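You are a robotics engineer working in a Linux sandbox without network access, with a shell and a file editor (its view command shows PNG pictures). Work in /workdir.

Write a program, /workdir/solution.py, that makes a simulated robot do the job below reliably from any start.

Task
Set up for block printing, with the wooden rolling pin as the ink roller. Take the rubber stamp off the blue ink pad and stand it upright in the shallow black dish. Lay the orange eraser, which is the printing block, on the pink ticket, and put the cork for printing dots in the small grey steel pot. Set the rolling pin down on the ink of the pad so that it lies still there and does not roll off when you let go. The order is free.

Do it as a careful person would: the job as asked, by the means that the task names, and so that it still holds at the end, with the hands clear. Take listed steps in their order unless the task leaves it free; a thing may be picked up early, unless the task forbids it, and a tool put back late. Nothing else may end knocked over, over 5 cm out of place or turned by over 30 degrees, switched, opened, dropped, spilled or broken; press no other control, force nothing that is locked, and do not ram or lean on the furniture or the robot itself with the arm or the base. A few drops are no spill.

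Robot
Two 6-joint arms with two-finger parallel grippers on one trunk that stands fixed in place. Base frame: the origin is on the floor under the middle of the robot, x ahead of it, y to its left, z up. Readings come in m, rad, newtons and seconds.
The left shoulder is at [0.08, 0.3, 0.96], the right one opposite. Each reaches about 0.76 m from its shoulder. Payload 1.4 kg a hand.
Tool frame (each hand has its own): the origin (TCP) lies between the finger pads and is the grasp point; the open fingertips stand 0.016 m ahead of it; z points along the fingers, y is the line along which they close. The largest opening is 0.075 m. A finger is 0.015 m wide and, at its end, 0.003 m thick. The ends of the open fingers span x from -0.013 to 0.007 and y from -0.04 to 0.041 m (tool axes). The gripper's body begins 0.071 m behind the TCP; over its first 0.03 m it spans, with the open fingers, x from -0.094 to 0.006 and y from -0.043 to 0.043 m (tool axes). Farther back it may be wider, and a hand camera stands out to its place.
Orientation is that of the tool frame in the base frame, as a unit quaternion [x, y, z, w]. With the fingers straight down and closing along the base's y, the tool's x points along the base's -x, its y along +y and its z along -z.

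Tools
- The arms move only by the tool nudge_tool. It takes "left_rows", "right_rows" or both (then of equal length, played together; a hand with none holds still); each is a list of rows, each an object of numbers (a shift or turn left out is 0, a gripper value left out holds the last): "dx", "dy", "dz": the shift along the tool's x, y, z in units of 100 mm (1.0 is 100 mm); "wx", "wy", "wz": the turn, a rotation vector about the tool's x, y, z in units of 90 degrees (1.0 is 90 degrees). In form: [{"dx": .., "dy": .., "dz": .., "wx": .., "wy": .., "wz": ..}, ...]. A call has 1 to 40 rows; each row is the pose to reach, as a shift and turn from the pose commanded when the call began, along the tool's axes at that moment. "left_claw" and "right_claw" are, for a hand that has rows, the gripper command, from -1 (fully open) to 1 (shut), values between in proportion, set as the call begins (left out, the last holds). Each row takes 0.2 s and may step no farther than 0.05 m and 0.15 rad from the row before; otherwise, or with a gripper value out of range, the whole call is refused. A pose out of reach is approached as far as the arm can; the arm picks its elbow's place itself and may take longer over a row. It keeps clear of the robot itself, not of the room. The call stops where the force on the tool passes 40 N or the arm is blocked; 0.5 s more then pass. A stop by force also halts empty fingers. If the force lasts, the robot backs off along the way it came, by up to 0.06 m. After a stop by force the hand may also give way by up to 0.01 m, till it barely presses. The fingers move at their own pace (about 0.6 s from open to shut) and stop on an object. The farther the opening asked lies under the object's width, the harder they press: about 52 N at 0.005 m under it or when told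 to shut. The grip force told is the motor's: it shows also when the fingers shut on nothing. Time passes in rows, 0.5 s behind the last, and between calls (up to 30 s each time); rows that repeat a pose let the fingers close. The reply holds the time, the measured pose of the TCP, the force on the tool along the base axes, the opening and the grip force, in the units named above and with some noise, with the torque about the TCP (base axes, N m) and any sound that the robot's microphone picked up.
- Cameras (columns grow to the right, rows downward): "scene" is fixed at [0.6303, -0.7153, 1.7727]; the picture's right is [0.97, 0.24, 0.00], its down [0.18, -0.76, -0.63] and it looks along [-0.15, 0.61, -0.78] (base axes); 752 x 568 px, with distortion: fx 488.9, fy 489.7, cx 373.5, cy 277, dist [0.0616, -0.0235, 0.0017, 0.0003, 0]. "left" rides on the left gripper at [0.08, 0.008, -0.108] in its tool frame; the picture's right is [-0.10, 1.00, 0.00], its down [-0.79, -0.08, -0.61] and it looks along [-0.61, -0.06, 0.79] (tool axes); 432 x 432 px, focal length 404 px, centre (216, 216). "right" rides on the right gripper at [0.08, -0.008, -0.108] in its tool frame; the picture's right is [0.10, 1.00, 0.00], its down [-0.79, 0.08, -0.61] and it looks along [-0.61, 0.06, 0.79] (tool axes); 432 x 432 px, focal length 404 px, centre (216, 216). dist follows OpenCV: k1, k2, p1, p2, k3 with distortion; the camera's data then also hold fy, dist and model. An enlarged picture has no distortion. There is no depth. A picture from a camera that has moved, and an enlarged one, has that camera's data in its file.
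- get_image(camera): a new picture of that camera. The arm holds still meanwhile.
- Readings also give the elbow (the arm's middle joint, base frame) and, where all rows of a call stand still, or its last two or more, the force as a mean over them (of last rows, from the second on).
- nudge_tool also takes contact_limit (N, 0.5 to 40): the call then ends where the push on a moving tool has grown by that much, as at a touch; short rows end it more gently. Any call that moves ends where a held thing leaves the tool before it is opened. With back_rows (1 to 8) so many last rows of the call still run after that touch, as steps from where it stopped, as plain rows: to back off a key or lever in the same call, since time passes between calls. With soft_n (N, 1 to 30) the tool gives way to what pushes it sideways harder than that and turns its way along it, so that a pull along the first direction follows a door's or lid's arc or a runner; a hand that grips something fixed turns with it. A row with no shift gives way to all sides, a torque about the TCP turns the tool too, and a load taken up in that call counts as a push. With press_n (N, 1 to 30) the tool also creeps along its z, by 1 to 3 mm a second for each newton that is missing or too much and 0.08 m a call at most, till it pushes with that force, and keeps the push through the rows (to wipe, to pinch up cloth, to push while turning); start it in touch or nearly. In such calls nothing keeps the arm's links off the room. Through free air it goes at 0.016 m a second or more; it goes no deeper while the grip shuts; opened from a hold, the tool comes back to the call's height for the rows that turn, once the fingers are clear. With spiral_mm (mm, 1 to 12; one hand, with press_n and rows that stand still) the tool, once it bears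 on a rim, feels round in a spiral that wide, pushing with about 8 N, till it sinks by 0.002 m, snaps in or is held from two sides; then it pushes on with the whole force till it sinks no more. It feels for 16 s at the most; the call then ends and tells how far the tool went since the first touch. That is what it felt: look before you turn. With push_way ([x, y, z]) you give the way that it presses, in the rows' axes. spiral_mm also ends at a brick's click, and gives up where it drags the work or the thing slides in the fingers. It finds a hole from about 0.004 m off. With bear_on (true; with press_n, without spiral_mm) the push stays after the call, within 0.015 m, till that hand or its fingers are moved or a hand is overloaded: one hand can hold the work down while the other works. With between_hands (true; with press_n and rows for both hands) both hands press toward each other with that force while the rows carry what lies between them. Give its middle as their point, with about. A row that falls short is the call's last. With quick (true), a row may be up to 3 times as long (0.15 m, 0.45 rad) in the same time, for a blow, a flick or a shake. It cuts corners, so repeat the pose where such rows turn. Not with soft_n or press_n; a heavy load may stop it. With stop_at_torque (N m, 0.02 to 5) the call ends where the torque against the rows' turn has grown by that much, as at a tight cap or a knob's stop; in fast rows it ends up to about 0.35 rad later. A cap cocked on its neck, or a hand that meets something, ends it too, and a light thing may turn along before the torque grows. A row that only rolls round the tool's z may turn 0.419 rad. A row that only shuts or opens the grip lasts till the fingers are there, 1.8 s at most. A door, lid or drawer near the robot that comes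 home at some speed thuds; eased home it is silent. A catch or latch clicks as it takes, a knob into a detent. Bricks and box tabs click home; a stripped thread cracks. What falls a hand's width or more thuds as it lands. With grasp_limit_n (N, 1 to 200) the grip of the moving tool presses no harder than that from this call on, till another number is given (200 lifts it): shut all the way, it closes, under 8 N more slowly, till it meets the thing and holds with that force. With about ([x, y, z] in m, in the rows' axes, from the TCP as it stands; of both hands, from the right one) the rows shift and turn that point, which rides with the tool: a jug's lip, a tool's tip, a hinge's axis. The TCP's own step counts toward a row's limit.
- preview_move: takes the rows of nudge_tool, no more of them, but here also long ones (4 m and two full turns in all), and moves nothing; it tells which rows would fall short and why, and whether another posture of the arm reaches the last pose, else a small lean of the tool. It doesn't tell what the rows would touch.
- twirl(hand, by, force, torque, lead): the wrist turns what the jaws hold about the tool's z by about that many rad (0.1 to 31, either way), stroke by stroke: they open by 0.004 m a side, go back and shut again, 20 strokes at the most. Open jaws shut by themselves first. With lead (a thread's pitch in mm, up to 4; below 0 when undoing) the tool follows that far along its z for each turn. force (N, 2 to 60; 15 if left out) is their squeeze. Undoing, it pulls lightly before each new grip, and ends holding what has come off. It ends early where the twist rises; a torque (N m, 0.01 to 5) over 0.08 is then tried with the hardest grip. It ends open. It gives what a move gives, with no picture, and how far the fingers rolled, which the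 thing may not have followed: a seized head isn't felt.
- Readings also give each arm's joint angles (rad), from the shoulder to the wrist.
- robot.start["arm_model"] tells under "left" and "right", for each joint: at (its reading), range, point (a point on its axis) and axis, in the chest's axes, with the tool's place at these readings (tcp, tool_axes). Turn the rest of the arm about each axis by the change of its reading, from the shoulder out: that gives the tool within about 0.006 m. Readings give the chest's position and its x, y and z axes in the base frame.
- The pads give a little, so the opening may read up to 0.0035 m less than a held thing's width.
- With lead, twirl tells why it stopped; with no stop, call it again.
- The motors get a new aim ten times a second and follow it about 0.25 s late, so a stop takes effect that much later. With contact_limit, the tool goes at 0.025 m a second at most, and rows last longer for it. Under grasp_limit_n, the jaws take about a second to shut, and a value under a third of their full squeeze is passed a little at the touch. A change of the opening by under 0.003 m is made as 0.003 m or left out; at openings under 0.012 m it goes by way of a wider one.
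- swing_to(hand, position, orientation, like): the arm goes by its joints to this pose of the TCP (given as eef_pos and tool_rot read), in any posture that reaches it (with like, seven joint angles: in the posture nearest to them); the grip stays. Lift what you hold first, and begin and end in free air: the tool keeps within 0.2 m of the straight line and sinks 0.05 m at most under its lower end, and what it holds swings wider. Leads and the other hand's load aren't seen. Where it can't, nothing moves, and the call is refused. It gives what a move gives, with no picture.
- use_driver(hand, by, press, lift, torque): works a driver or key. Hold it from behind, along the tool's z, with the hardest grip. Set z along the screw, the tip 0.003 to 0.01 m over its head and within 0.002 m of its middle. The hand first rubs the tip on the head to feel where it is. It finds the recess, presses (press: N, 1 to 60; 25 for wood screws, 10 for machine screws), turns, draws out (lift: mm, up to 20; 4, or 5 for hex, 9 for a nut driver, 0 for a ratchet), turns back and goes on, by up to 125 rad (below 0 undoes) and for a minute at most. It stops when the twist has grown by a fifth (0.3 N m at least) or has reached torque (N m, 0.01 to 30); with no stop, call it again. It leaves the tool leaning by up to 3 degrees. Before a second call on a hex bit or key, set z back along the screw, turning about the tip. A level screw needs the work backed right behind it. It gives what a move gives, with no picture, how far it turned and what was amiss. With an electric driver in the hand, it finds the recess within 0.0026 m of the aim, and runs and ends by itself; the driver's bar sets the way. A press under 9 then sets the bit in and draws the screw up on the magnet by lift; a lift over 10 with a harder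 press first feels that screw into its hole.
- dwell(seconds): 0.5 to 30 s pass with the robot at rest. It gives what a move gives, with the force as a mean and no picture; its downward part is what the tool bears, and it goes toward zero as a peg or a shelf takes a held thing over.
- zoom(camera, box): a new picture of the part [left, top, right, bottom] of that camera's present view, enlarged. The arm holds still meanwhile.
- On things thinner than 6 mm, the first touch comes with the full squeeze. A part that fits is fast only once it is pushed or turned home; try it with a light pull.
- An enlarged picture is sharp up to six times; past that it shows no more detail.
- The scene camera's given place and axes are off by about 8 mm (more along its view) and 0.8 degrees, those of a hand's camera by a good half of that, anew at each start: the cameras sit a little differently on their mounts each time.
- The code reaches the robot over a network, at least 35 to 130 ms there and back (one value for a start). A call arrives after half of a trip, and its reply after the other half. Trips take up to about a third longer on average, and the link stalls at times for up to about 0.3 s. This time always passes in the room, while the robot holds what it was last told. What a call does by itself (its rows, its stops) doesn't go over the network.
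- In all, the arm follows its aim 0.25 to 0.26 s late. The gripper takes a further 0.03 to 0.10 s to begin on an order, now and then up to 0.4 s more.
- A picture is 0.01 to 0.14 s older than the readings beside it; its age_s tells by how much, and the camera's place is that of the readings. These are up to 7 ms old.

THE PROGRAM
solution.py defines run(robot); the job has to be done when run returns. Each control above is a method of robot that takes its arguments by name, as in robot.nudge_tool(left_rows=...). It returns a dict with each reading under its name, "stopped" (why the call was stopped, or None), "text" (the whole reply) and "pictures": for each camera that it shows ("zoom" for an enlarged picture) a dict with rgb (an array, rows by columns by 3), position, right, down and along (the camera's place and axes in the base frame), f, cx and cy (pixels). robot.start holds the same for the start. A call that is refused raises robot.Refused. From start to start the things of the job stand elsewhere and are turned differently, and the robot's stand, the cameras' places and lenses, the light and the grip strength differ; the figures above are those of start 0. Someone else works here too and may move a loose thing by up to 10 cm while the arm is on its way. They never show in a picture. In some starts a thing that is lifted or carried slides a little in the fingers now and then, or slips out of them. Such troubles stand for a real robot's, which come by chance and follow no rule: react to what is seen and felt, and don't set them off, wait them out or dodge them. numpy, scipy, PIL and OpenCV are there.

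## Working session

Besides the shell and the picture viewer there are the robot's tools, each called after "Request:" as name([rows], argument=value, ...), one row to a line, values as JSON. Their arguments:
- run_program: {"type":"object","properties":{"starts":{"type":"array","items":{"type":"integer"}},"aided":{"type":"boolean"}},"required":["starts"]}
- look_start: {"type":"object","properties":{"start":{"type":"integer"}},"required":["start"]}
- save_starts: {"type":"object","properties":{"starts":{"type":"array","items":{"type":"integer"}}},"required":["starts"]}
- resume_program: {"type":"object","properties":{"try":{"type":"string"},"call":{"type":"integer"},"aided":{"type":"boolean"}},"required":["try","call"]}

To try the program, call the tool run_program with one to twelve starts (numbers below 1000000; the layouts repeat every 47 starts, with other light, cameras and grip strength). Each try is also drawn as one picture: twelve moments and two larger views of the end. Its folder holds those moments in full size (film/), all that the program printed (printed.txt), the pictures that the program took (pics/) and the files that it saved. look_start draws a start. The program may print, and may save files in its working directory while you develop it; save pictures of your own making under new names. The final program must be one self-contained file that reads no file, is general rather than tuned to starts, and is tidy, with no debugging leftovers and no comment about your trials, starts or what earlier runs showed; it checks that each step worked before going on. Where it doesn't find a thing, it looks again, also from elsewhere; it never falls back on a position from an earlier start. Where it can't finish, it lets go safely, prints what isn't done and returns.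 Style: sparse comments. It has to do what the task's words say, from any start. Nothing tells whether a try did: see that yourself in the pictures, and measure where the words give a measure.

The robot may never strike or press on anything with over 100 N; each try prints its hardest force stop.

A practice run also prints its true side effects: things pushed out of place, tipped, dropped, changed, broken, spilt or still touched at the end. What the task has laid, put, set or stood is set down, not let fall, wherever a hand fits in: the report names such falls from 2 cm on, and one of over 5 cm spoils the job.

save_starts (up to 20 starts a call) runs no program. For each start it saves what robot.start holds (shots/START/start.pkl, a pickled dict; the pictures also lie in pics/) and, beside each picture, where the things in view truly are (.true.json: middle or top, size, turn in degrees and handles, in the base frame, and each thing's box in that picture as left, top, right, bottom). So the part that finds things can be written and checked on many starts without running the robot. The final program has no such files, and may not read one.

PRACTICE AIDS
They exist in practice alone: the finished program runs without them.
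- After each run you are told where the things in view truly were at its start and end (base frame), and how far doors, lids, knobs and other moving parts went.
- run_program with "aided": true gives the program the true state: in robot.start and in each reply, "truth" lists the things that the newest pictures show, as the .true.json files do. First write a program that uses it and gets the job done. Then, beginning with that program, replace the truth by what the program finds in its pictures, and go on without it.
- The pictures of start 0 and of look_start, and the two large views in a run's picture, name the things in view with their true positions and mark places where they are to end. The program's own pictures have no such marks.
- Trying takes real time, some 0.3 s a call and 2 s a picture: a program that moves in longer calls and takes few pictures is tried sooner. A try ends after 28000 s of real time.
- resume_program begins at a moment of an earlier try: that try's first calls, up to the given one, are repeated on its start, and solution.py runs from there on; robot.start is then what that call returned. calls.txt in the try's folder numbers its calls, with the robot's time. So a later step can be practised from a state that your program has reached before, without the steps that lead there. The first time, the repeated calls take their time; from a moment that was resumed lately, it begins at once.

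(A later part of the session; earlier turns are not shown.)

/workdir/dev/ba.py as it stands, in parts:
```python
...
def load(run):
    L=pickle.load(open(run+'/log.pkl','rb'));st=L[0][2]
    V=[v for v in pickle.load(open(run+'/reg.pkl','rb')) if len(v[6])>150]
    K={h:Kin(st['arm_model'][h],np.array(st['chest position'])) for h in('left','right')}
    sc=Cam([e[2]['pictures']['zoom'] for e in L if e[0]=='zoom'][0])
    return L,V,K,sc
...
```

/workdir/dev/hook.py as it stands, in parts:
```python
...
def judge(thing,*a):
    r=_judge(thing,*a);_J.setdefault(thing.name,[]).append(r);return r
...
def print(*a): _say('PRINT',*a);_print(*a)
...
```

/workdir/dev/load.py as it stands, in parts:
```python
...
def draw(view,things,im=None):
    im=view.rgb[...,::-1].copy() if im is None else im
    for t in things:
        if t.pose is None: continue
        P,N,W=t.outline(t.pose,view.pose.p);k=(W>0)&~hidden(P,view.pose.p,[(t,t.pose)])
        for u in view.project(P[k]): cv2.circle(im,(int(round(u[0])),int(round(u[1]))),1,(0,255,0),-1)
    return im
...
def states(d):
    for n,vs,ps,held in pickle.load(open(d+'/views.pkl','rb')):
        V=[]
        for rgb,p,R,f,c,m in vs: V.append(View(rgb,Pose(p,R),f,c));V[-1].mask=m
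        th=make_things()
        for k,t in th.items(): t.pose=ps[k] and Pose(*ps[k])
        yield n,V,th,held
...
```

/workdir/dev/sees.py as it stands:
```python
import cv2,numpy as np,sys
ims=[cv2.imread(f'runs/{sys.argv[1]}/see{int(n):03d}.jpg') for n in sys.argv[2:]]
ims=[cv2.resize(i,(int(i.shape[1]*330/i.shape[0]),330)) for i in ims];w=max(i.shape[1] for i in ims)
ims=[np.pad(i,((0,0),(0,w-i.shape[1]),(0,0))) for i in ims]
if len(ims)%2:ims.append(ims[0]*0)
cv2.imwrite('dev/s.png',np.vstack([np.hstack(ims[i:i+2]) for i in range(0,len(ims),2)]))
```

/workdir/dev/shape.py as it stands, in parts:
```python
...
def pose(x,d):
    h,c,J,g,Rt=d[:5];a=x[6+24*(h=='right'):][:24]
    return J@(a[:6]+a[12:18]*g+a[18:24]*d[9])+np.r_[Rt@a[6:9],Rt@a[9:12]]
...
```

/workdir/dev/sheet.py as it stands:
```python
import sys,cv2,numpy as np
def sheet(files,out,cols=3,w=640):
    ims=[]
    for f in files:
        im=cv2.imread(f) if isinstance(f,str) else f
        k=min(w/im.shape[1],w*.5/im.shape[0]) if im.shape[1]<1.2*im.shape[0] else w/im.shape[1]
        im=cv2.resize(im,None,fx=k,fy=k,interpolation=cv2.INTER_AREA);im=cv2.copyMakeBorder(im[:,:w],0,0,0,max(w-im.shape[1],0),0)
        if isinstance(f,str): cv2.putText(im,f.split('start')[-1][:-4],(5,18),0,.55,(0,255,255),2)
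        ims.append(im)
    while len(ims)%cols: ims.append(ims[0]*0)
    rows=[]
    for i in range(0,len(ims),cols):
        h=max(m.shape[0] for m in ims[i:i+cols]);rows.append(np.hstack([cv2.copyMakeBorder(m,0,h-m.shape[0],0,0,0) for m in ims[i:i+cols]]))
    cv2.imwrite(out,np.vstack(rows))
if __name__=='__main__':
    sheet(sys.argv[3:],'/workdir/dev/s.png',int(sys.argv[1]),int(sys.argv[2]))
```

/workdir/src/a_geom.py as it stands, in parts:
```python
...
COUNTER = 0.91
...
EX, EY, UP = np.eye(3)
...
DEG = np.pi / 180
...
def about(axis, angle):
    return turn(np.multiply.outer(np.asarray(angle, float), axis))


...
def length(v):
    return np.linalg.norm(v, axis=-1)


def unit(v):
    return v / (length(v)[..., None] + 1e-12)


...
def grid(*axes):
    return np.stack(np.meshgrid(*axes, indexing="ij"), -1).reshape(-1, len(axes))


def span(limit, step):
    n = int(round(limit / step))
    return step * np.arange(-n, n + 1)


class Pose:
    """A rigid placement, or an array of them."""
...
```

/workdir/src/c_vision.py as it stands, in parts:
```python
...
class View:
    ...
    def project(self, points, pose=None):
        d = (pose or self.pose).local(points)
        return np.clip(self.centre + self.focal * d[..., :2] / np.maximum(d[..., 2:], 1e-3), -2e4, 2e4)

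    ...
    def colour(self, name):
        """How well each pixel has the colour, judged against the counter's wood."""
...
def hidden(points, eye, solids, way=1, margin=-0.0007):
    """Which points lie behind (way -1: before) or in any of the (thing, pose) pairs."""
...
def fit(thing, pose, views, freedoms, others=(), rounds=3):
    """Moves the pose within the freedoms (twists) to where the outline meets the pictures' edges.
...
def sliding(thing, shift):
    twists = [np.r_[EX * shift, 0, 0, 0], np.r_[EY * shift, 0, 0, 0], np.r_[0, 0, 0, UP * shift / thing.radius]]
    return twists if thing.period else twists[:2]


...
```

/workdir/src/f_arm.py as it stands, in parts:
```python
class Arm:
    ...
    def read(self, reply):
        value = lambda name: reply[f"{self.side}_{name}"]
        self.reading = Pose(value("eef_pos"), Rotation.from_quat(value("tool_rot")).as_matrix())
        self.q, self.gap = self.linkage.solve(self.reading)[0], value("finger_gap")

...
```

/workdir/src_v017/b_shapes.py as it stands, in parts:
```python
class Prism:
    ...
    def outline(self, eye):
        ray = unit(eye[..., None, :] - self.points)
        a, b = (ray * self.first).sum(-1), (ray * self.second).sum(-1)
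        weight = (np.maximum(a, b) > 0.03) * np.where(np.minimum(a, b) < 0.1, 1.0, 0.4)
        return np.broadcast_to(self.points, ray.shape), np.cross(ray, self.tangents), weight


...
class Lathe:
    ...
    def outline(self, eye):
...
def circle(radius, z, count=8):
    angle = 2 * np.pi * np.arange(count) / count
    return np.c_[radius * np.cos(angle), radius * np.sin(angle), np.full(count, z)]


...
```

View /workdir/dev/s.png

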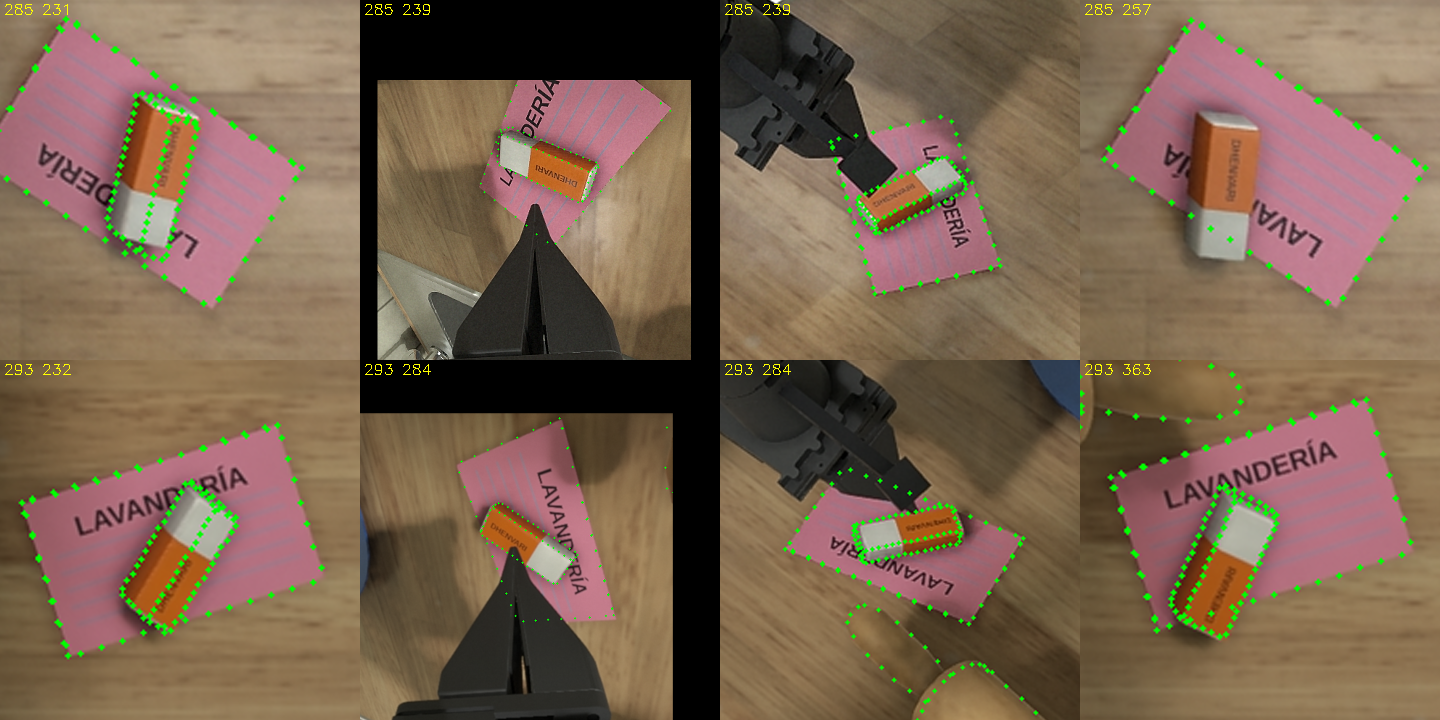

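```bash
cd /workdir; cat dev/load.py; cat dev/tcases.py; cat dev/ed.py; ls dev
```

```text
import pickle,json,sys,time,glob
exec(''.join(open(f).read() for f in sorted(glob.glob('/workdir/src/*.py'))))
np.set_printoptions(linewidth=200,suppress=True,precision=2)
NM={'ticket':'laundry ticket','pad':'ink pad_top','dish':'dark dish','pot':'small steel pot','pin':'rolling pin','stamp':'rubber stamp','eraser':'eraser','cork':'cork'}
def truth(T): return {t['name']+('_top' if 'top' in t else ''):t for t in T}
def draw(view,things,im=None):
    im=view.rgb[...,::-1].copy() if im is None else im
    for t in things:
        if t.pose is None: continue
        P,N,W=t.outline(t.pose,view.pose.p);k=(W>0)&~hidden(P,view.pose.p,[(t,t.pose)])
        for u in view.project(P[k]): cv2.circle(im,(int(round(u[0])),int(round(u[1]))),1,(0,255,0),-1)
    return im
class Fake:
    def __init__(s,start): s.start=start
def states(d):
    for n,vs,ps,held in pickle.load(open(d+'/views.pkl','rb')):
        V=[]
        for rgb,p,R,f,c,m in vs: V.append(View(rgb,Pose(p,R),f,c));V[-1].mask=m
        th=make_things()
        for k,t in th.items(): t.pose=ps[k] and Pose(*ps[k])
        yield n,V,th,held
exec(open('/workdir/dev/sheet.py').read().split("if __name__")[0])
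exec(open('dev/load.py').read())
start=pickle.load(open('shots/0/start.pkl','rb'));ims=[]
def mk(v):
    V=View(v[0],Pose(v[1],v[2]),v[3],v[4]);V.mask=v[5];return V
for d,k,n,t,first,v,ps in pickle.load(open('dev/cases.pkl','rb')):
    if n not in sys.argv[1].split(','):continue
    S=Scene(Fake(start));V=mk(v);V.compare(mk(first))
    for m,th in S.things.items():th.pose=ps[m] and Pose(*ps[m])
    th=S.things[n];th.pose=None;th.handled=True;th.score=.75;t0=time.time();c=np.array(t['centre'])
    f=S.search(th,[V]);o=f'{d[:3]}_{d[9:]} {k} {n} tilt {t.get("tilt",0)} z {c[2]*1e3:.0f}: {f.score:.2f}'
    if f.pose:
        mid=f.pose.apply(UP[None]*.039*(n=='stamp'))[0];o+=f' tilt {np.arccos(min(1,f.pose.R[2,2]))/DEG:.0f} err {np.round((mid-c)*1e3)}'
    print(o,f'{time.time()-t0:.0f}s',flush=True);th.pose=f.pose
    im=draw(V,[th]);u=V.project(c[None])[0];s=2;M=np.array([[s,0,120-s*u[0]],[0,s,120-s*u[1]]]);im=cv2.warpAffine(im,M,(240,240));cv2.putText(im,f'{d[9:]} {k}',(3,14),0,.5,(0,255,255),1);ims.append(im)
while len(ims)%6:ims.append(ims[0]*0)
cv2.imwrite('dev/s.png',np.vstack([np.hstack(ims[i:i+6]) for i in range(0,len(ims),6)]))
def sub(f,a,b):
    f='/workdir/src/'+f if '/' not in f else f
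    s=open(f).read();assert s.count(a)==1,(f,s.count(a),a);open(f,'w').write(s.replace(a,b))
ba.py
ba2.pkl
ba2.py
base.py
cases.pkl
crop.py
e1.py
ed.py
fall.pkl
fing.py
fing2.py
fr.py
hook.py
kin.py
load.py
m1.png
m2.png
m3.png
m4.png
m5.png
mk.sh
mkcases.py
mont.py
mos.py
msum.py
p1.py
p2.py
p3.py
poses.pkl
reach.py
rect.py
reg.py
replay.py
s.png
s1.png
sees.py
shape.py
sheet.py
st.sh
tcal.py
tcases.py
tchg.py
tcol.py
tdrag.py
tdrop.py
tfall.py
tfall2.py
tfall3.py
tfall4.py
tfall5.py
tfall6.py
tfind.py
tlag.py
tlink.py
tlost.py
tmodel.py
tmodel2.py
tmove.py
tpath.py
tpin.py
tplan.py
tpot.py
tpot2.py
tq.py
tr.sh
true.pkl
tsee.py
tsee2.py
tslip.py
ttrue.py
where.py
```

```bash
cd /workdir; cat > dev/te.py <<'E'
exec(open('dev/load.py').read())
start=pickle.load(open('shots/0/start.pkl','rb'))
ims=[]
for a in sys.argv[1:]:
    d,n,x,y,yaw=a.split(':')
    for k,V,th,held in states('runs/'+d):
        if k!=int(n):continue
        t=th['eraser'];others=[(o,o.pose) for o in th.values() if o.pose and o is not t]
        for nm,rest in (('flat',t.rests[0]),('side',t.upsets[0])):
            best=None
            for dx,dy,dyaw in grid(span(.01,.01),span(.01,.01),span(15,15)):
                p=Pose([float(x)+dx,float(y)+dy,COUNTER+.002],about(UP,(float(yaw)+dyaw)*DEG))*rest
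                s=judge(t,p,V,sliding(t,.008),others)
                if not best or s.score>best.score:best=s
            e=fit(t,best.pose,V,sliding(t,.001),others)[1]
            print(a,nm,f'{best.score:.2f} edges {e:.2f}',best.pose.p*1e3,round(best.pose.yaw/DEG))
            t.pose=best.pose
            v=V[0];im=draw(v,[]);c=t.pose.p;u=v.project(c[None])[0];h=v.focal*.07/length(c-v.pose.p);s=360/(2*h)
            M=np.array([[s,0,180-s*u[0]],[0,s,180-s*u[1]]]);o=cv2.warpAffine(im,M,(360,360),flags=cv2.INTER_CUBIC)
            P,N,W=t.outline(t.pose,v.pose.p);kk=(W>0)&~hidden(P,v.pose.p,[(t,t.pose)])
            for w in v.project(P[kk])@M[:,:2].T+M[:,2]:cv2.circle(o,(int(w[0]),int(w[1])),1,(0,255,0),-1)
            ims.append(o)
        for c in ('orange','grey'):ims.append(cv2.warpAffine(np.uint8(np.dstack([v.colour(c)*255]*3)),M,(360,360)))
cv2.imwrite('dev/s.png',np.vstack([np.hstack(ims[i:i+4]) for i in range(0,len(ims),4)]))
E
python3 dev/te.py 022_start285:231:.645:.165:-10 022_start285:257:.648:.14:-5 022_start293:232:.61:.115:150 022_start293:284:.61:.115:150; python3 -c "
import json,glob
S=set()
for f in glob.glob('shots/*/pics/*scene*.true.json'):
    T=json.load(open(f));T=T if isinstance(T,list) else T.get('things',T)
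    for t in T:
        if t['name']=='eraser':S.add(tuple(t['size']))
print(S)"
```

```text
022_start285:231:.645:.165:-10 flat 0.55 edges 0.72 [647.33 160.53 918.  ] -16
022_start285:231:.645:.165:-10 side 0.64 edges 0.72 [646.89 156.89 923.  ] -14
022_start285:257:.648:.14:-5 flat 0.54 edges 0.70 [655.24 134.91 918.  ] -7
022_start285:257:.648:.14:-5 side 0.59 edges 0.63 [654.22 132.   923.  ] -7
022_start293:232:.61:.115:150 flat 0.78 edges 0.64 [625.24 115.15 918.  ] 149
022_start293:232:.61:.115:150 side 0.81 edges 0.75 [622.18 113.   923.  ] 148
022_start293:284:.61:.115:150 flat 0.76 edges 0.61 [624.07 117.91 918.  ] 149
022_start293:284:.61:.115:150 side 0.72 edges 0.61 [622.18 113.87 923.  ] 148
{(0.062, 0.022, 0.012)}
```

View /workdir/dev/s.png

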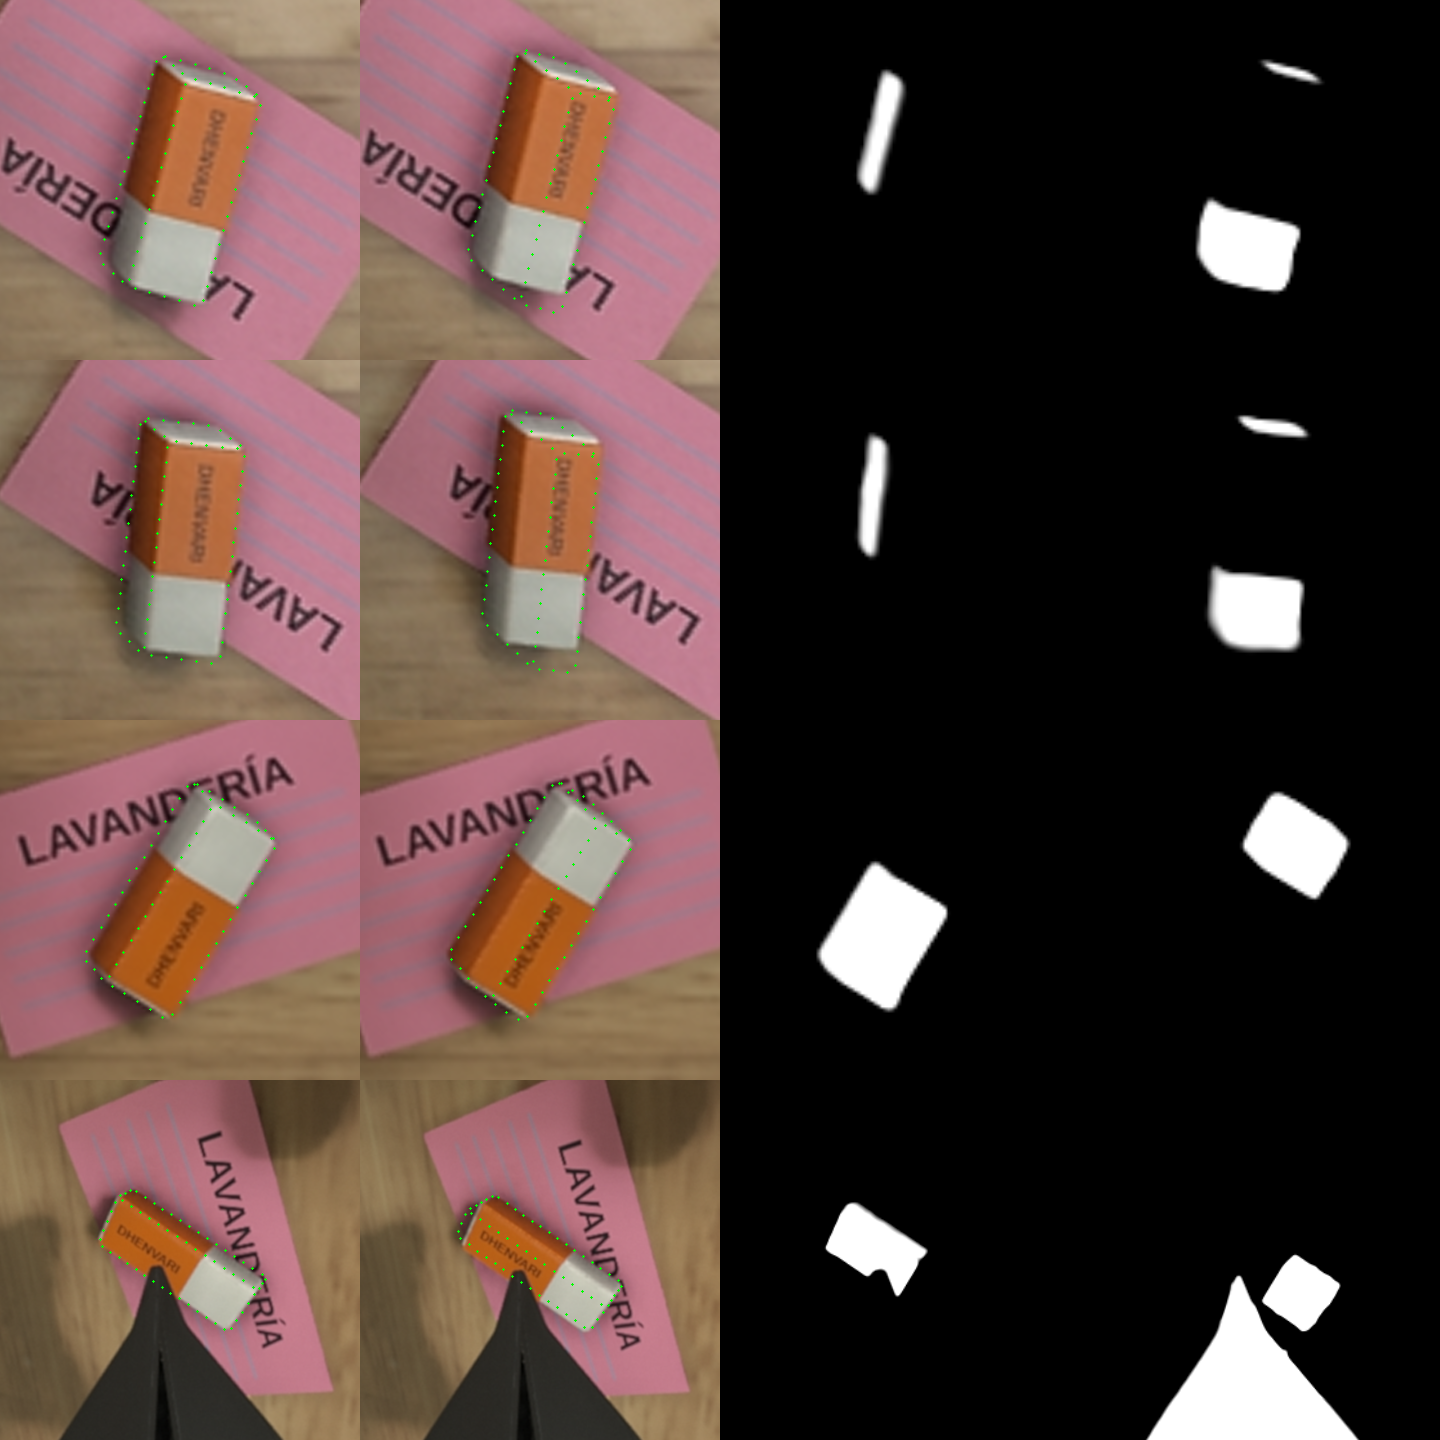

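```bash
cd /workdir; cat dev/tq.py; python3 dev/tq.py 022_start293 left 184 212
```

```text
exec(open('dev/load.py').read())
L=pickle.load(open(f'runs/{sys.argv[1]}/log.pkl','rb'));side=sys.argv[2]
for n in range(int(sys.argv[3]),int(sys.argv[4])+1):
    name,k,r=L[n]
    if name=='nudge_tool' and side+'_rows' in k:
        l=k[side+'_rows'][-1]
        print(n,len(k[side+'_rows']),'cmd',np.round(np.array([l['dx'],l['dy'],l['dz']])*100,1),np.round(np.array([l['wx'],l['wy'],l['wz']])*90,1),'pos',np.round(np.array(r[side+'_eef_pos'])*1e3),'q',np.round(np.array(r[side+'_joint angles'])/DEG,1),'F',np.round(r[side+'_ft_force']), 'SHORT' if 'short' in r['text'] else '')
184 23 cmd [  93.2 -299.5  356.2] [27.2  6.1 25.5] pos [ 626.    4. 1034.] q [ 27.8  53.2   0.   29.7  42.5  87.8 -10.7] F [-1.  1.  0.] 
187 11 cmd [63.9 -9.9 49.8] [ 1.3  7.6 -0.3] pos [629.   1. 952.] q [ 27.9  60.8   0.   29.8  42.2  87.8 -11. ] F [-7.  4. -2.] 
190 6 cmd [ 1.   7.3 -3.2] [2.6 0.7 1.1] pos [633.   4. 969.] q [ 26.9  65.7   0.   16.5  49.8  84.8 -13.1] F [-3.  1.  2.] 
191 6 cmd [11.1 -0.8  5.7] [ 0.5  1.7 -0.2] pos [623.  10. 922.] q [ 26.7  67.5   0.   20.1  51.   84.7 -13.1] F [ 7. -4. -1.] 
192 9 cmd [-2.7  0.2 -3.3] [-0.  -0.3 -0.1] pos [625.  10. 933.] q [ 26.6  68.1   0.   17.1  52.2  84.3 -13.1] F [ 3. -2. -1.] 
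193 6 cmd [15.4 -0.6 25.2] [-0.4  0.9  0.1] pos [634.   6. 920.] q [ 26.6  69.9   0.   17.2  49.4  84.7 -13.1] F [ 3. -2.  2.] 
194 6 cmd [-6.7 -0.5 -5.8] [ 0.4 -0.9  0.2] pos [637.   4. 938.] q [ 26.7  68.1   0.   17.8  48.1  84.7 -13.1] F [-6.  3.  1.] 
197 5 cmd [10.1  0.5 12.3] [ 0.2  0.8 -0.1] pos [638.   4. 916.] q [ 26.6  71.1   0.   16.2  48.3  84.4 -13.2] F [ 3. -1.  1.] 
198 5 cmd [-6.1  1.9 -6. ] [-0.6 -0.7 -0. ] pos [642.   2. 945.] q [ 26.5  69.    0.   15.5  47.7  84.3 -13.2] F [-4.  2.  5.] 
199 8 cmd [10.2 -1.8 13.4] [0.  0.8 0.2] pos [639.   2. 914.] q [ 26.7  70.8   0.   17.4  46.9  84.3 -13.3] F [ 2. -1.  4.] 
200 4 cmd [-4.3  2.9 -4.6] [-0.5 -0.5 -0.6] pos [644.   1. 920.] q [ 26.6  69.5   0.   19.4  44.6  84.5 -12.9] F [-2.  2.  2.] 
201 3 cmd [ 5.8 -1.   4.1] [0.1 0.8 0.5] pos [644.   2. 920.] q [ 26.6  69.9   0.   18.5  45.2  84.5 -13.2] F [ 4. -1.  2.] 
202 5 cmd [ 3.3 -0.3  6.4] [-0.1  0.  -0. ] pos [640.   4. 922.] q [ 26.5  70.5   0.   16.4  47.7  84.5 -13.2] F [-5.  2.  6.] 
203 8 cmd [ 0.1 -0.8  2.7] [ 0.1 -0.3  0. ] pos [647.   0. 951.] q [ 26.6  69.3   0.   14.5  46.6  84.6 -13.2] F [-5.  4. 11.] 
204 23 cmd [ 1.2 -0.8  2.5] [ 0.2 -0.  -0.1] pos [645.   2. 914.] q [ 26.6  69.7   0.   20.2  43.8  84.9 -13.4] F [-8.  4.  3.] 
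205 6 cmd [1.4 0.  2.4] [ 0.  -0.  -0.3] pos [648.   2. 919.] q [ 26.4  69.8   0.   19.6  43.4  84.8 -13.4] F [-6.  3.  4.] 
206 3 cmd [0. 0. 0.] [0. 0. 0.] pos [653.  -2. 917.] q [ 26.5  71.1   0.   18.1  42.4  84.6 -12.9] F [-4.  1.  4.] 
207 8 cmd [-29.    1.8 -32.4] [-0.9 -2.7  0.1] pos [642.   3. 923.] q [ 26.6  68.    0.   21.5  44.2  84.9 -12.8] F [ 1. -0. -0.] 
208 6 cmd [-13.8   0.6  -8.7] [-0.1 -2.2  0.3] pos [641.   2. 932.] q [ 26.6  67.7   0.   20.7  44.9  84.8 -12.8] F [ 1.  1. -1.] 
209 17 cmd [ 66.6  78.6 -93.8] [27.1 -3.9 21.4] pos [600. 132. 954.] q [  9.1  52.5   0.   41.4  58.4  49.3 -55.1] F [-0. -0. -2.] 
212 24 cmd [ -4.9 -14.7  -5.5] [-33.1   9.5 -28.5] pos [586. 130. 975.] q [ 18.   33.2   0.   71.2  31.7  86.7 -13.3] F [-3.  1. -2.] 
```

```bash
cd /workdir; awk '{n=substr($2,2)+0} n>=128 && n<=181' runs/022_start293/trace.txt | grep -v -E "  reg" | cut -c1-170; python3 dev/sees.py 022_start293 130 138 155 163; cat dev/tdrag.py
```

```text
263s #130   see tic 0.97/1.0>0.97 pad 0.82/1.0>0.82 dis 0.55/1.0>0.54 pot 0.80/1.0>0.80 pin 0.62/1.0>0.62 sta 0.71/1.0>0.72 era 0.80/1.0>0.80 moved 0  
263s #130 DRAG eraser right 5.0 h-75 l45 t-0 [669.3 -38.3 934.5] [-58.   15.5   0. ]
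272s #131   grip 0 -> 0.0 shift [-0.5 -1.5  0.2]
281s #135   see tic 0.96/0.4 pad 0.89/0.5 dis 0.59/1.0 pot 0.79/0.6 pin 0.64/0.5 sta 0.70/1.0 era 0.81/0.8 moved 0  
285s #138   see tic 0.97/0.5 pad 0.85/0.5 dis 0.60/1.0 pot 0.83/0.6 pin 0.62/0.5 sta 0.72/1.0 era 0.70/1.0>0.69 moved 2  
289s #140   settle 3.8 1.0
291s #141   settle 1.1
291s #143   see tic 0.97/0.6 pad 0.72/0.4 dis 0.61/1.0 pot 0.78/0.5 pin 0.63/0.5 sta 0.68/1.0 era 0.66/0.8 moved 0  
293s #144   settle 1.8
294s #145   settle 1.4
294s #145   down h-73 l45 t-0 stop 5 at [-4.6 -1.4  3.6]
297s #147   pressed at [ 0.7 -0.4  1.3] aim -5 F [-2.0, -0.2, 2.5]
314s #155   see tic 0.97/1.0>0.97 pad 0.82/1.0>0.82 dis 0.55/1.0>0.55 pot 0.80/1.0>0.80 pin 0.62/1.0>0.62 sta 0.71/1.0>0.72 era 0.82/1.0>0.83 moved 0  
314s #155 DRAG eraser right 5.2 h-75 l45 t-0 [671.5 -37.  934.5] [-43.5  11.6   0. ]
322s #156   grip 0 -> 0.0 shift [-0.1 -0.1  0.1]
332s #160   see tic 0.96/0.4 pad 0.90/0.5 dis 0.59/1.0 pot 0.77/0.6 pin 0.65/0.5 sta 0.66/1.0 era 0.79/0.8 moved 0  
335s #163   see tic 0.97/0.6 pad 0.85/0.5 dis 0.61/1.0 pot 0.81/0.6 pin 0.63/0.5 sta 0.68/1.0 era 0.73/1.0>0.73 moved 3  
339s #165   settle 4.9 1.4
341s #166   settle 1.7
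341s #168   see tic 0.96/0.6 pad 0.72/0.5 dis 0.60/1.0 pot 0.85/0.5 pin 0.64/0.5 sta 0.69/1.0 era 0.59/0.8 moved 0  
343s #169   settle 2.2
345s #171   settle 3.1 1.4
345s #171   down h-75 l45 t-0 stop 5 at [-3.9 -1.1  6.1]
348s #173   pressed at [1.8 0.4 1.5] aim -5 F [0.6, -0.2, 2.5]
365s #181   see tic 0.97/1.0>0.97 pad 0.82/1.0>0.82 dis 0.55/1.0>0.55 pot 0.80/1.0>0.80 pin 0.62/1.0>0.62 sta 0.72/1.0>0.72 era 0.82/1.0>0.83 moved 0  
365s #181 TAKE eraser left 7.4/7.4 h-38 l8 t50 [654.8  -8.2 928.4] gap 44
exec(open('dev/tplan.py').read().split("if __name__")[0])
for s in map(int,sys.argv[1:]):
    S=layout(s);P=Planner(S);S.things['stamp'].pose=Pose(S.things['dish'].pose.p+UP*.007);S.things['cork'].pose=None;t=S.things['eraser'];bare(S);t0=time.time()
    try:a,m,sh=P.drag(t);print(s,a.side,m.cost,ang(m.tool.R),np.arccos(-m.tool.R[2,2])/DEG,t.pose.local(m.tool.apply(UP[None]*.015))*1e3,sh*1e3,a.joints(m.tool)/DEG,time.time()-t0)
    except Trouble as e:print(s,e,time.time()-t0)
```

View /workdir/dev/s.png

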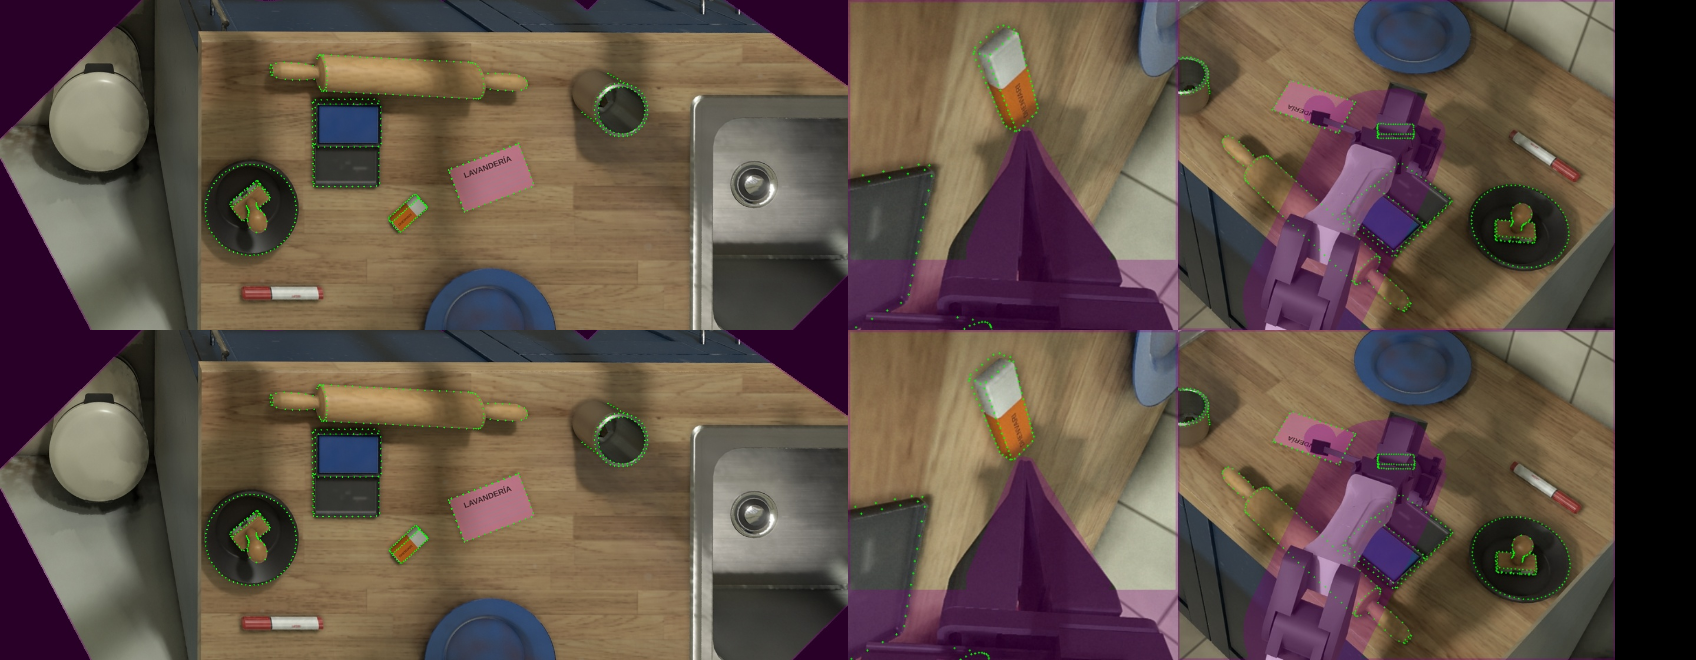

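```bash
cd /workdir; python3 dev/tq.py 022_start293 right 144 150; cat > dev/tdr.py <<'E'
exec(open('dev/load.py').read())
import re
for d in sys.argv[1:]:
    T=open(d+'/trace.txt').read().split('\n')
    S=[(n,ps) for n,vs,ps,held in pickle.load(open(d+'/views.pkl','rb')) if len(vs)==1 and vs[0][0].shape[1]>1000]
    L=None
    for i,l in enumerate(T):
        m=re.match(r'\d+s #(\d+) DRAG (\w+) (\w+) (\S+) (h\S+ l\S+ t\S+) \[(.*)\] \[(.*)\]',l)
        if not m:continue
        n=int(m[1]);nm=m[2];sh=np.array(m[7].split(),float)
        pr=[x for x in T[i:i+22] if 'pressed' in x or 'PRINT' in x]
        if not pr or 'PRINT' in pr[0]:continue
        L=L or pickle.load(open(d+'/log.pkl','rb'))
        k=int(pr[0].split()[1][1:])
        a=[ps for j,ps in S if j<=n][-1][nm];b=[ps for j,ps in S if j>n][0][nm]
        R=a[1];ang=abs(unit(sh)@R[:,0])
        s=m[3];z=lambda j:L[j][2][s+'_eef_pos'][2]*1e3
        print(d[-3:],nm,s,m[5],'want',sh[:2],'got',b and np.round((b[0]-a[0])[:2]*1e3),f'along {ang:.2f} |',pr[0].split('at')[1],f'dz {z(k+1)-z(k):.1f}',L[k+1][2][s+'_ft_force'],'elbow',round(L[k][2][s+'_joint angles'][3]/DEG))
E
python3 dev/tdr.py runs/018* runs/019* runs/021* runs/022*
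```

```text
144 3 cmd [-1.2  0.2  2.4] [-0.4  0.5  0.3] pos [650. -43. 937.] q [20.3 51.5  0.  54.4 31.5 92.4 91.1] F [-4. -2. -0.] 
145 5 cmd [-1.5  0.7 10.7] [ 0.2 -0.   0.2] pos [658. -42. 927.] q [20.1 54.8  0.  50.4 32.7 92.3 91.1] F [-12.  -4.  -2.] 
146 5 cmd [0.  0.7 7.6] [-0.5  0.1  0. ] pos [663. -41. 925.] q [19.9 56.   0.  48.9 32.5 92.1 90.8] F [-7. -2. -1.] 
147 4 cmd [ 0.5 -3.6  3.1] [ 0.2 -0.2  0.2] pos [664. -41. 925.] q [19.9 55.9  0.  49.4 31.8 92.1 90.8] F [-2. -0.  2.] 
148 17 cmd [ 31.5 -32.4 -39.5] [-1.4 -0.2 -0.4] pos [608. -29. 914.] q [23.5 42.9  0.  75.1 19.3 94.7 93.4] F [7. 2. 0.] 
149 12 cmd [ -4.1  21.9 -20.6] [0.1 0.  0.2] pos [608. -31. 936.] q [23.3 42.1  0.  71.  25.  94.6 93.4] F [ 0. -0. -3.] 
150 24 cmd [-186.4  -15.9 -451.3] [ -4.6 -25.1 -77.5] pos [ 362. -299. 1268.] q [  0.  -14.1   0.   65.   66.2  89.8   0.1] F [ 1.  0. -0.] 
141 eraser right h135 l-40 t-10 want [-101.4   27.2] got [-88.  26.] along 1.00 |  [2.6 0.3 1.5] aim -5 F [5.8, 2.4, 2.5] dz -1.1 [5.2, 1.5, 0.8] elbow 42
170 eraser left h60 l-55 t0 want [-77.9 -45. ] got [-61. -41.] along 0.64 |  [ 2.3  0.7 -0.3] aim -5 F [3.7, -0.6, 2.3] dz 0.4 [11.2, -1.4, 0.3] elbow 31
170 eraser left h-120 l25 t-10 want [-77.9 -45. ] got [-66. -38.] along 0.38 |  [ 1.2 -0.5  1.1] aim -2 F [1.3, 0.0, 2.2] dz -5.6 [5.8, -1.3, 1.0] elbow 42
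173 eraser left h-120 l35 t-10 want [-42.4 -42.4] got [-33. -42.] along 0.79 |  [ 0.7 -0.2  3. ] aim -2 F [2.2, -0.1, 1.3] dz 0.2 [9.2, -0.9, 1.6] elbow 39
185 eraser left h105 l-35 t-20 want [-101.4  -27.2] got [-90. -21.] along 0.03 |  [-0.4 -1.   2.2] aim -2 F [-8.6, 0.9, -0.1] dz -0.1 [7.1, 0.0, 0.7] elbow 47
240 cork right h135 l-35 t-10 want [-43.5  11.6] got [-3.  1.] along 0.08 |  [ 3.8  1.8 -1.6] aim -11 F [-10.2, -5.2, -1.2] dz -11.9 [6.8, 3.8, 0.3] elbow 51
240 cork right h135 l-35 t-10 want [-43.5  11.6] got [-9.  2.] along 0.08 |  [0.2 0.8 2. ] aim -5 F [2.4, 0.8, 2.8] dz -13.0 [8.0, 3.5, 1.4] elbow 51
264 eraser left h60 l-40 t0 want [-84.9  84.9] got [-78.  74.] along 0.59 |  [ 2.4 -1.2  2.3] aim -5 F [8.6, -1.0, 2.8] dz -1.2 [6.3, -0.5, -0.7] elbow 43
282 eraser right h135 l-40 t-20 want [-86.9  23.3] got [-22.  11.] along 1.00 |  [3.6 1.9 2.6] aim -5 F [5.9, 3.7, 2.8] dz -12.2 [6.1, 2.7, -0.3] elbow 43
285 cork right h135 l-30 t-0 want [-42.4  42.4] got [ 5. -3.] along 0.03 |  [ 2.6  1.2 -1.4] aim -5 F [2.7, 0.7, 1.2] dz -13.5 [4.2, 1.5, 0.3] elbow 50
285 cork right h135 l-30 t-10 want [-42.4  42.4] got [1. 0.] along 0.02 |  [4.7 2.1 1.9] aim -5 F [0.3, -0.8, 0.6] dz -13.7 [0.9, -0.8, -0.8] elbow 53
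285 eraser left h90 l-30 t-0 want [ -7.8 -29. ] got None along 0.02 |  [ 4.6 -0.8 -2.7] aim -8 F [5.6, -0.8, 2.0] dz -0.2 [-5.9, 2.1, -1.3] elbow 51
293 eraser right h-75 l45 t-0 want [-58.   15.5] got [2. 1.] along 0.84 |  [ 0.7 -0.4  1.3] aim -5 F [-2.0, -0.2, 2.5] dz -10.7 [6.6, 2.2, 0.2] elbow 49
293 eraser right h-75 l45 t-0 want [-43.5  11.6] got [-7.  6.] along 0.85 |  [1.8 0.4 1.5] aim -5 F [0.6, -0.2, 2.5] dz -10.8 [7.3, 3.0, 0.9] elbow 47
293 eraser left h90 l-25 t-10 want [-15. -26.] got [ -4. -22.] along 0.03 |  [ 2.  -1.2 -2.2] aim -8 F [4.6, -1.9, 2.8] dz -1.0 [3.2, 0.1, 0.2] elbow 45
293 eraser left h75 l-30 t0 want [15. 26.] got [19. 17.] along 0.03 |  [-0.3 -0.2 -1.9] aim -5 F [-1.8, 1.3, 0.2] dz -0.3 [-9.4, 1.5, -1.4] elbow 48
293 eraser left h-120 l30 t0 want [-15. -26.] got [  0. -19.] along 0.02 |  [ 1.9  0.  -3.2] aim -8 F [2.7, -1.0, 1.7] dz -0.3 [7.5, -2.0, 1.8] elbow 47
295 eraser right h105 l-40 t-0 want [-77.9  45. ] got [-66.  44.] along 0.21 |  [5.3 1.5 2.4] aim -5 F [7.4, 1.2, 2.4] dz -0.4 [4.8, 1.2, 1.3] elbow 47
297 cork right h-75 l40 t-0 want [-58.   15.5] got [2. 6.] along 0.91 |  [ 0.5  0.2 -0.2] aim -5 F [0.7, 1.2, 2.9] dz -13.7 [1.2, -0.2, -0.2] elbow 49
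297 cork right h135 l-40 t-0 want [-58.   15.5] got [-39. -11.] along 0.90 |  [ 4.1  2.4 -4.7] aim -11 F [-2.7, -0.5, -1.0] dz -13.1 [5.5, 2.3, 0.1] elbow 48
299 eraser left h-120 l35 t0 want [-45.   77.9] got [-36.  68.] along 0.90 |  [ 2.7 -1.7  0.5] aim -5 F [-7.8, 1.8, -0.8] dz 0.4 [6.2, -0.8, 0.6] elbow 48
```

```bash
cd /workdir; awk '{n=substr($2,2)+0} (n>=100 && n<=163) || (n>=268 && n<=290)' runs/022_start289/trace.txt | grep -v -E "  reg [0-9]|settle|grip " | cut -c1-170; python3 dev/sees.py 022_start289 108 122 275 ; cp dev/s.png dev/s1.png; python3 dev/sees.py 022_start282 230 235 251 256
```

```text
210s #100   see tic 0.98/1.0>0.98 pad 0.58/1.0>0.58 dis 0.63/0.9>0.58 pot 0.80/1.0>0.80 pin 0.65/1.0>0.65 sta 0.74/0.9>0.74 era 0.83/1.0>0.83 cor 0.52/1.0>0.55 moved 0  
210s #100 DRAG cork right 8.0 h60 l-65 t0 [ 665.2 -220.8  940.2] [22.5 39.   0. ]
230s #105   see dis 0.68/0.6 pin 0.65/1.0 era 0.79/1.0 cor 0.34/1.7>0.42 moved 0  
234s #108   see dis 0.72/0.7 pin 0.65/0.8 sta 0.66/0.2 era 0.79/1.0 cor 0.28/1.1>0.37 moved inf  LOST ['cork']
234s #108 PRINT something is not where it was
245s #114   see tic 0.98/1.0>0.98 pad 0.60/1.0>0.60 dis 0.62/0.9>0.60 pot 0.80/1.0>0.80 pin 0.66/1.0>0.66 sta 0.74/0.9>0.74 era 0.83/1.0>0.83 cor 0.52/1.0>0.60 moved 0  
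245s #114 DRAG cork right 9.5 h60 l-60 t0 [ 651.2 -216.3  938.7] [22.5 39.   0. ]
263s #119   see dis 0.73/0.6 pin 0.64/1.0 sta 0.72/0.1 era 0.80/1.0 cor 0.41/1.5 moved 0  
266s #122   see dis 0.76/0.7 pin 0.64/0.9 sta 0.39/0.1 era 0.79/1.0 cor 0.37/1.2>0.39 moved inf  LOST ['cork']
266s #122 PRINT something is not where it was
278s #128   see tic 0.98/1.0>0.98 pad 0.58/1.0>0.56 dis 0.63/0.9>0.59 pot 0.80/1.0>0.80 pin 0.64/1.0>0.65 sta 0.75/0.9>0.75 era 0.83/1.0>0.83 cor 0.43/1.0>0.62 moved 0  L
296s #132 PEEK [426.8 259.4 960. ] True
296s #132   see tic 0.96/0.5 pot 0.73/1.0>0.74 moved 2  LOST ['cork']
320s #139 PEEK [ 660. -300.  910.] True
331s #142 PEEK [ 660. -150.  910.] True
343s #145 PEEK [ 480. -300.  910.] True
356s #149 PEEK [ 480. -150.  910.] True
369s #153   reg None [0. 0. 0. 0. 0. 0.]
369s #153 PEEK [ 660. -450.  910.] True
394s #160 PEEK [660.   0. 910.] True
407s #163 TAKE cork left 4.4/5.1 h30 l-16 t50 [606.1  12.  930.4] gap 39
608s #269 PUT onto_goal
622s #273   reg None [0. 0. 0. 0. 0. 0.]
622s #274   see pin 0.38/0.9>0.48 pad 0.34/1.0>0.48 dis 0.64/0.8 sta 0.69/0.9 moved inf  LOST ['pad']
626s #275 PRINT the pad has gone from its place
640s #282   see tic 0.98/1.0>0.98 pad 0.79/1.0>0.79 dis 0.64/0.9>0.63 pot 0.82/1.0>0.80 sta 0.75/0.9>0.75 era 0.82/1.0>0.81 moved 0  
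640s #282 PUT onto_goal
648s #285   see pin 0.39/0.9>0.55 tic 0.99/0.1 pad 0.65/1.0 dis 0.64/0.6 pot 0.74/0.5 sta 0.74/0.9 moved 0  
648s #285   slid [14.   0.  16.5  0.   0.7 -0. ]
651s #288   see pin 0.54/1.1>0.55 tic 0.99/0.1 pad 0.66/1.1 dis 0.66/0.6 pot 0.74/0.5 sta 0.74/0.9 moved 6  [ WARN:0@0.012] global loadsave.cpp:275 findDecoder imread_('runs/022_start289/see275.jpg'): can't open/read file: check file path/integrity
Traceback (most recent call last):
  File "/workdir/dev/sees.py", line 3, in <module>
    ims=[cv2.resize(i,(int(i.shape[1]*330/i.shape[0]),330)) for i in ims];w=max(i.shape[1] for i in ims)
                           ^^^^^^^
AttributeError: 'NoneType' object has no attribute 'shape'
```

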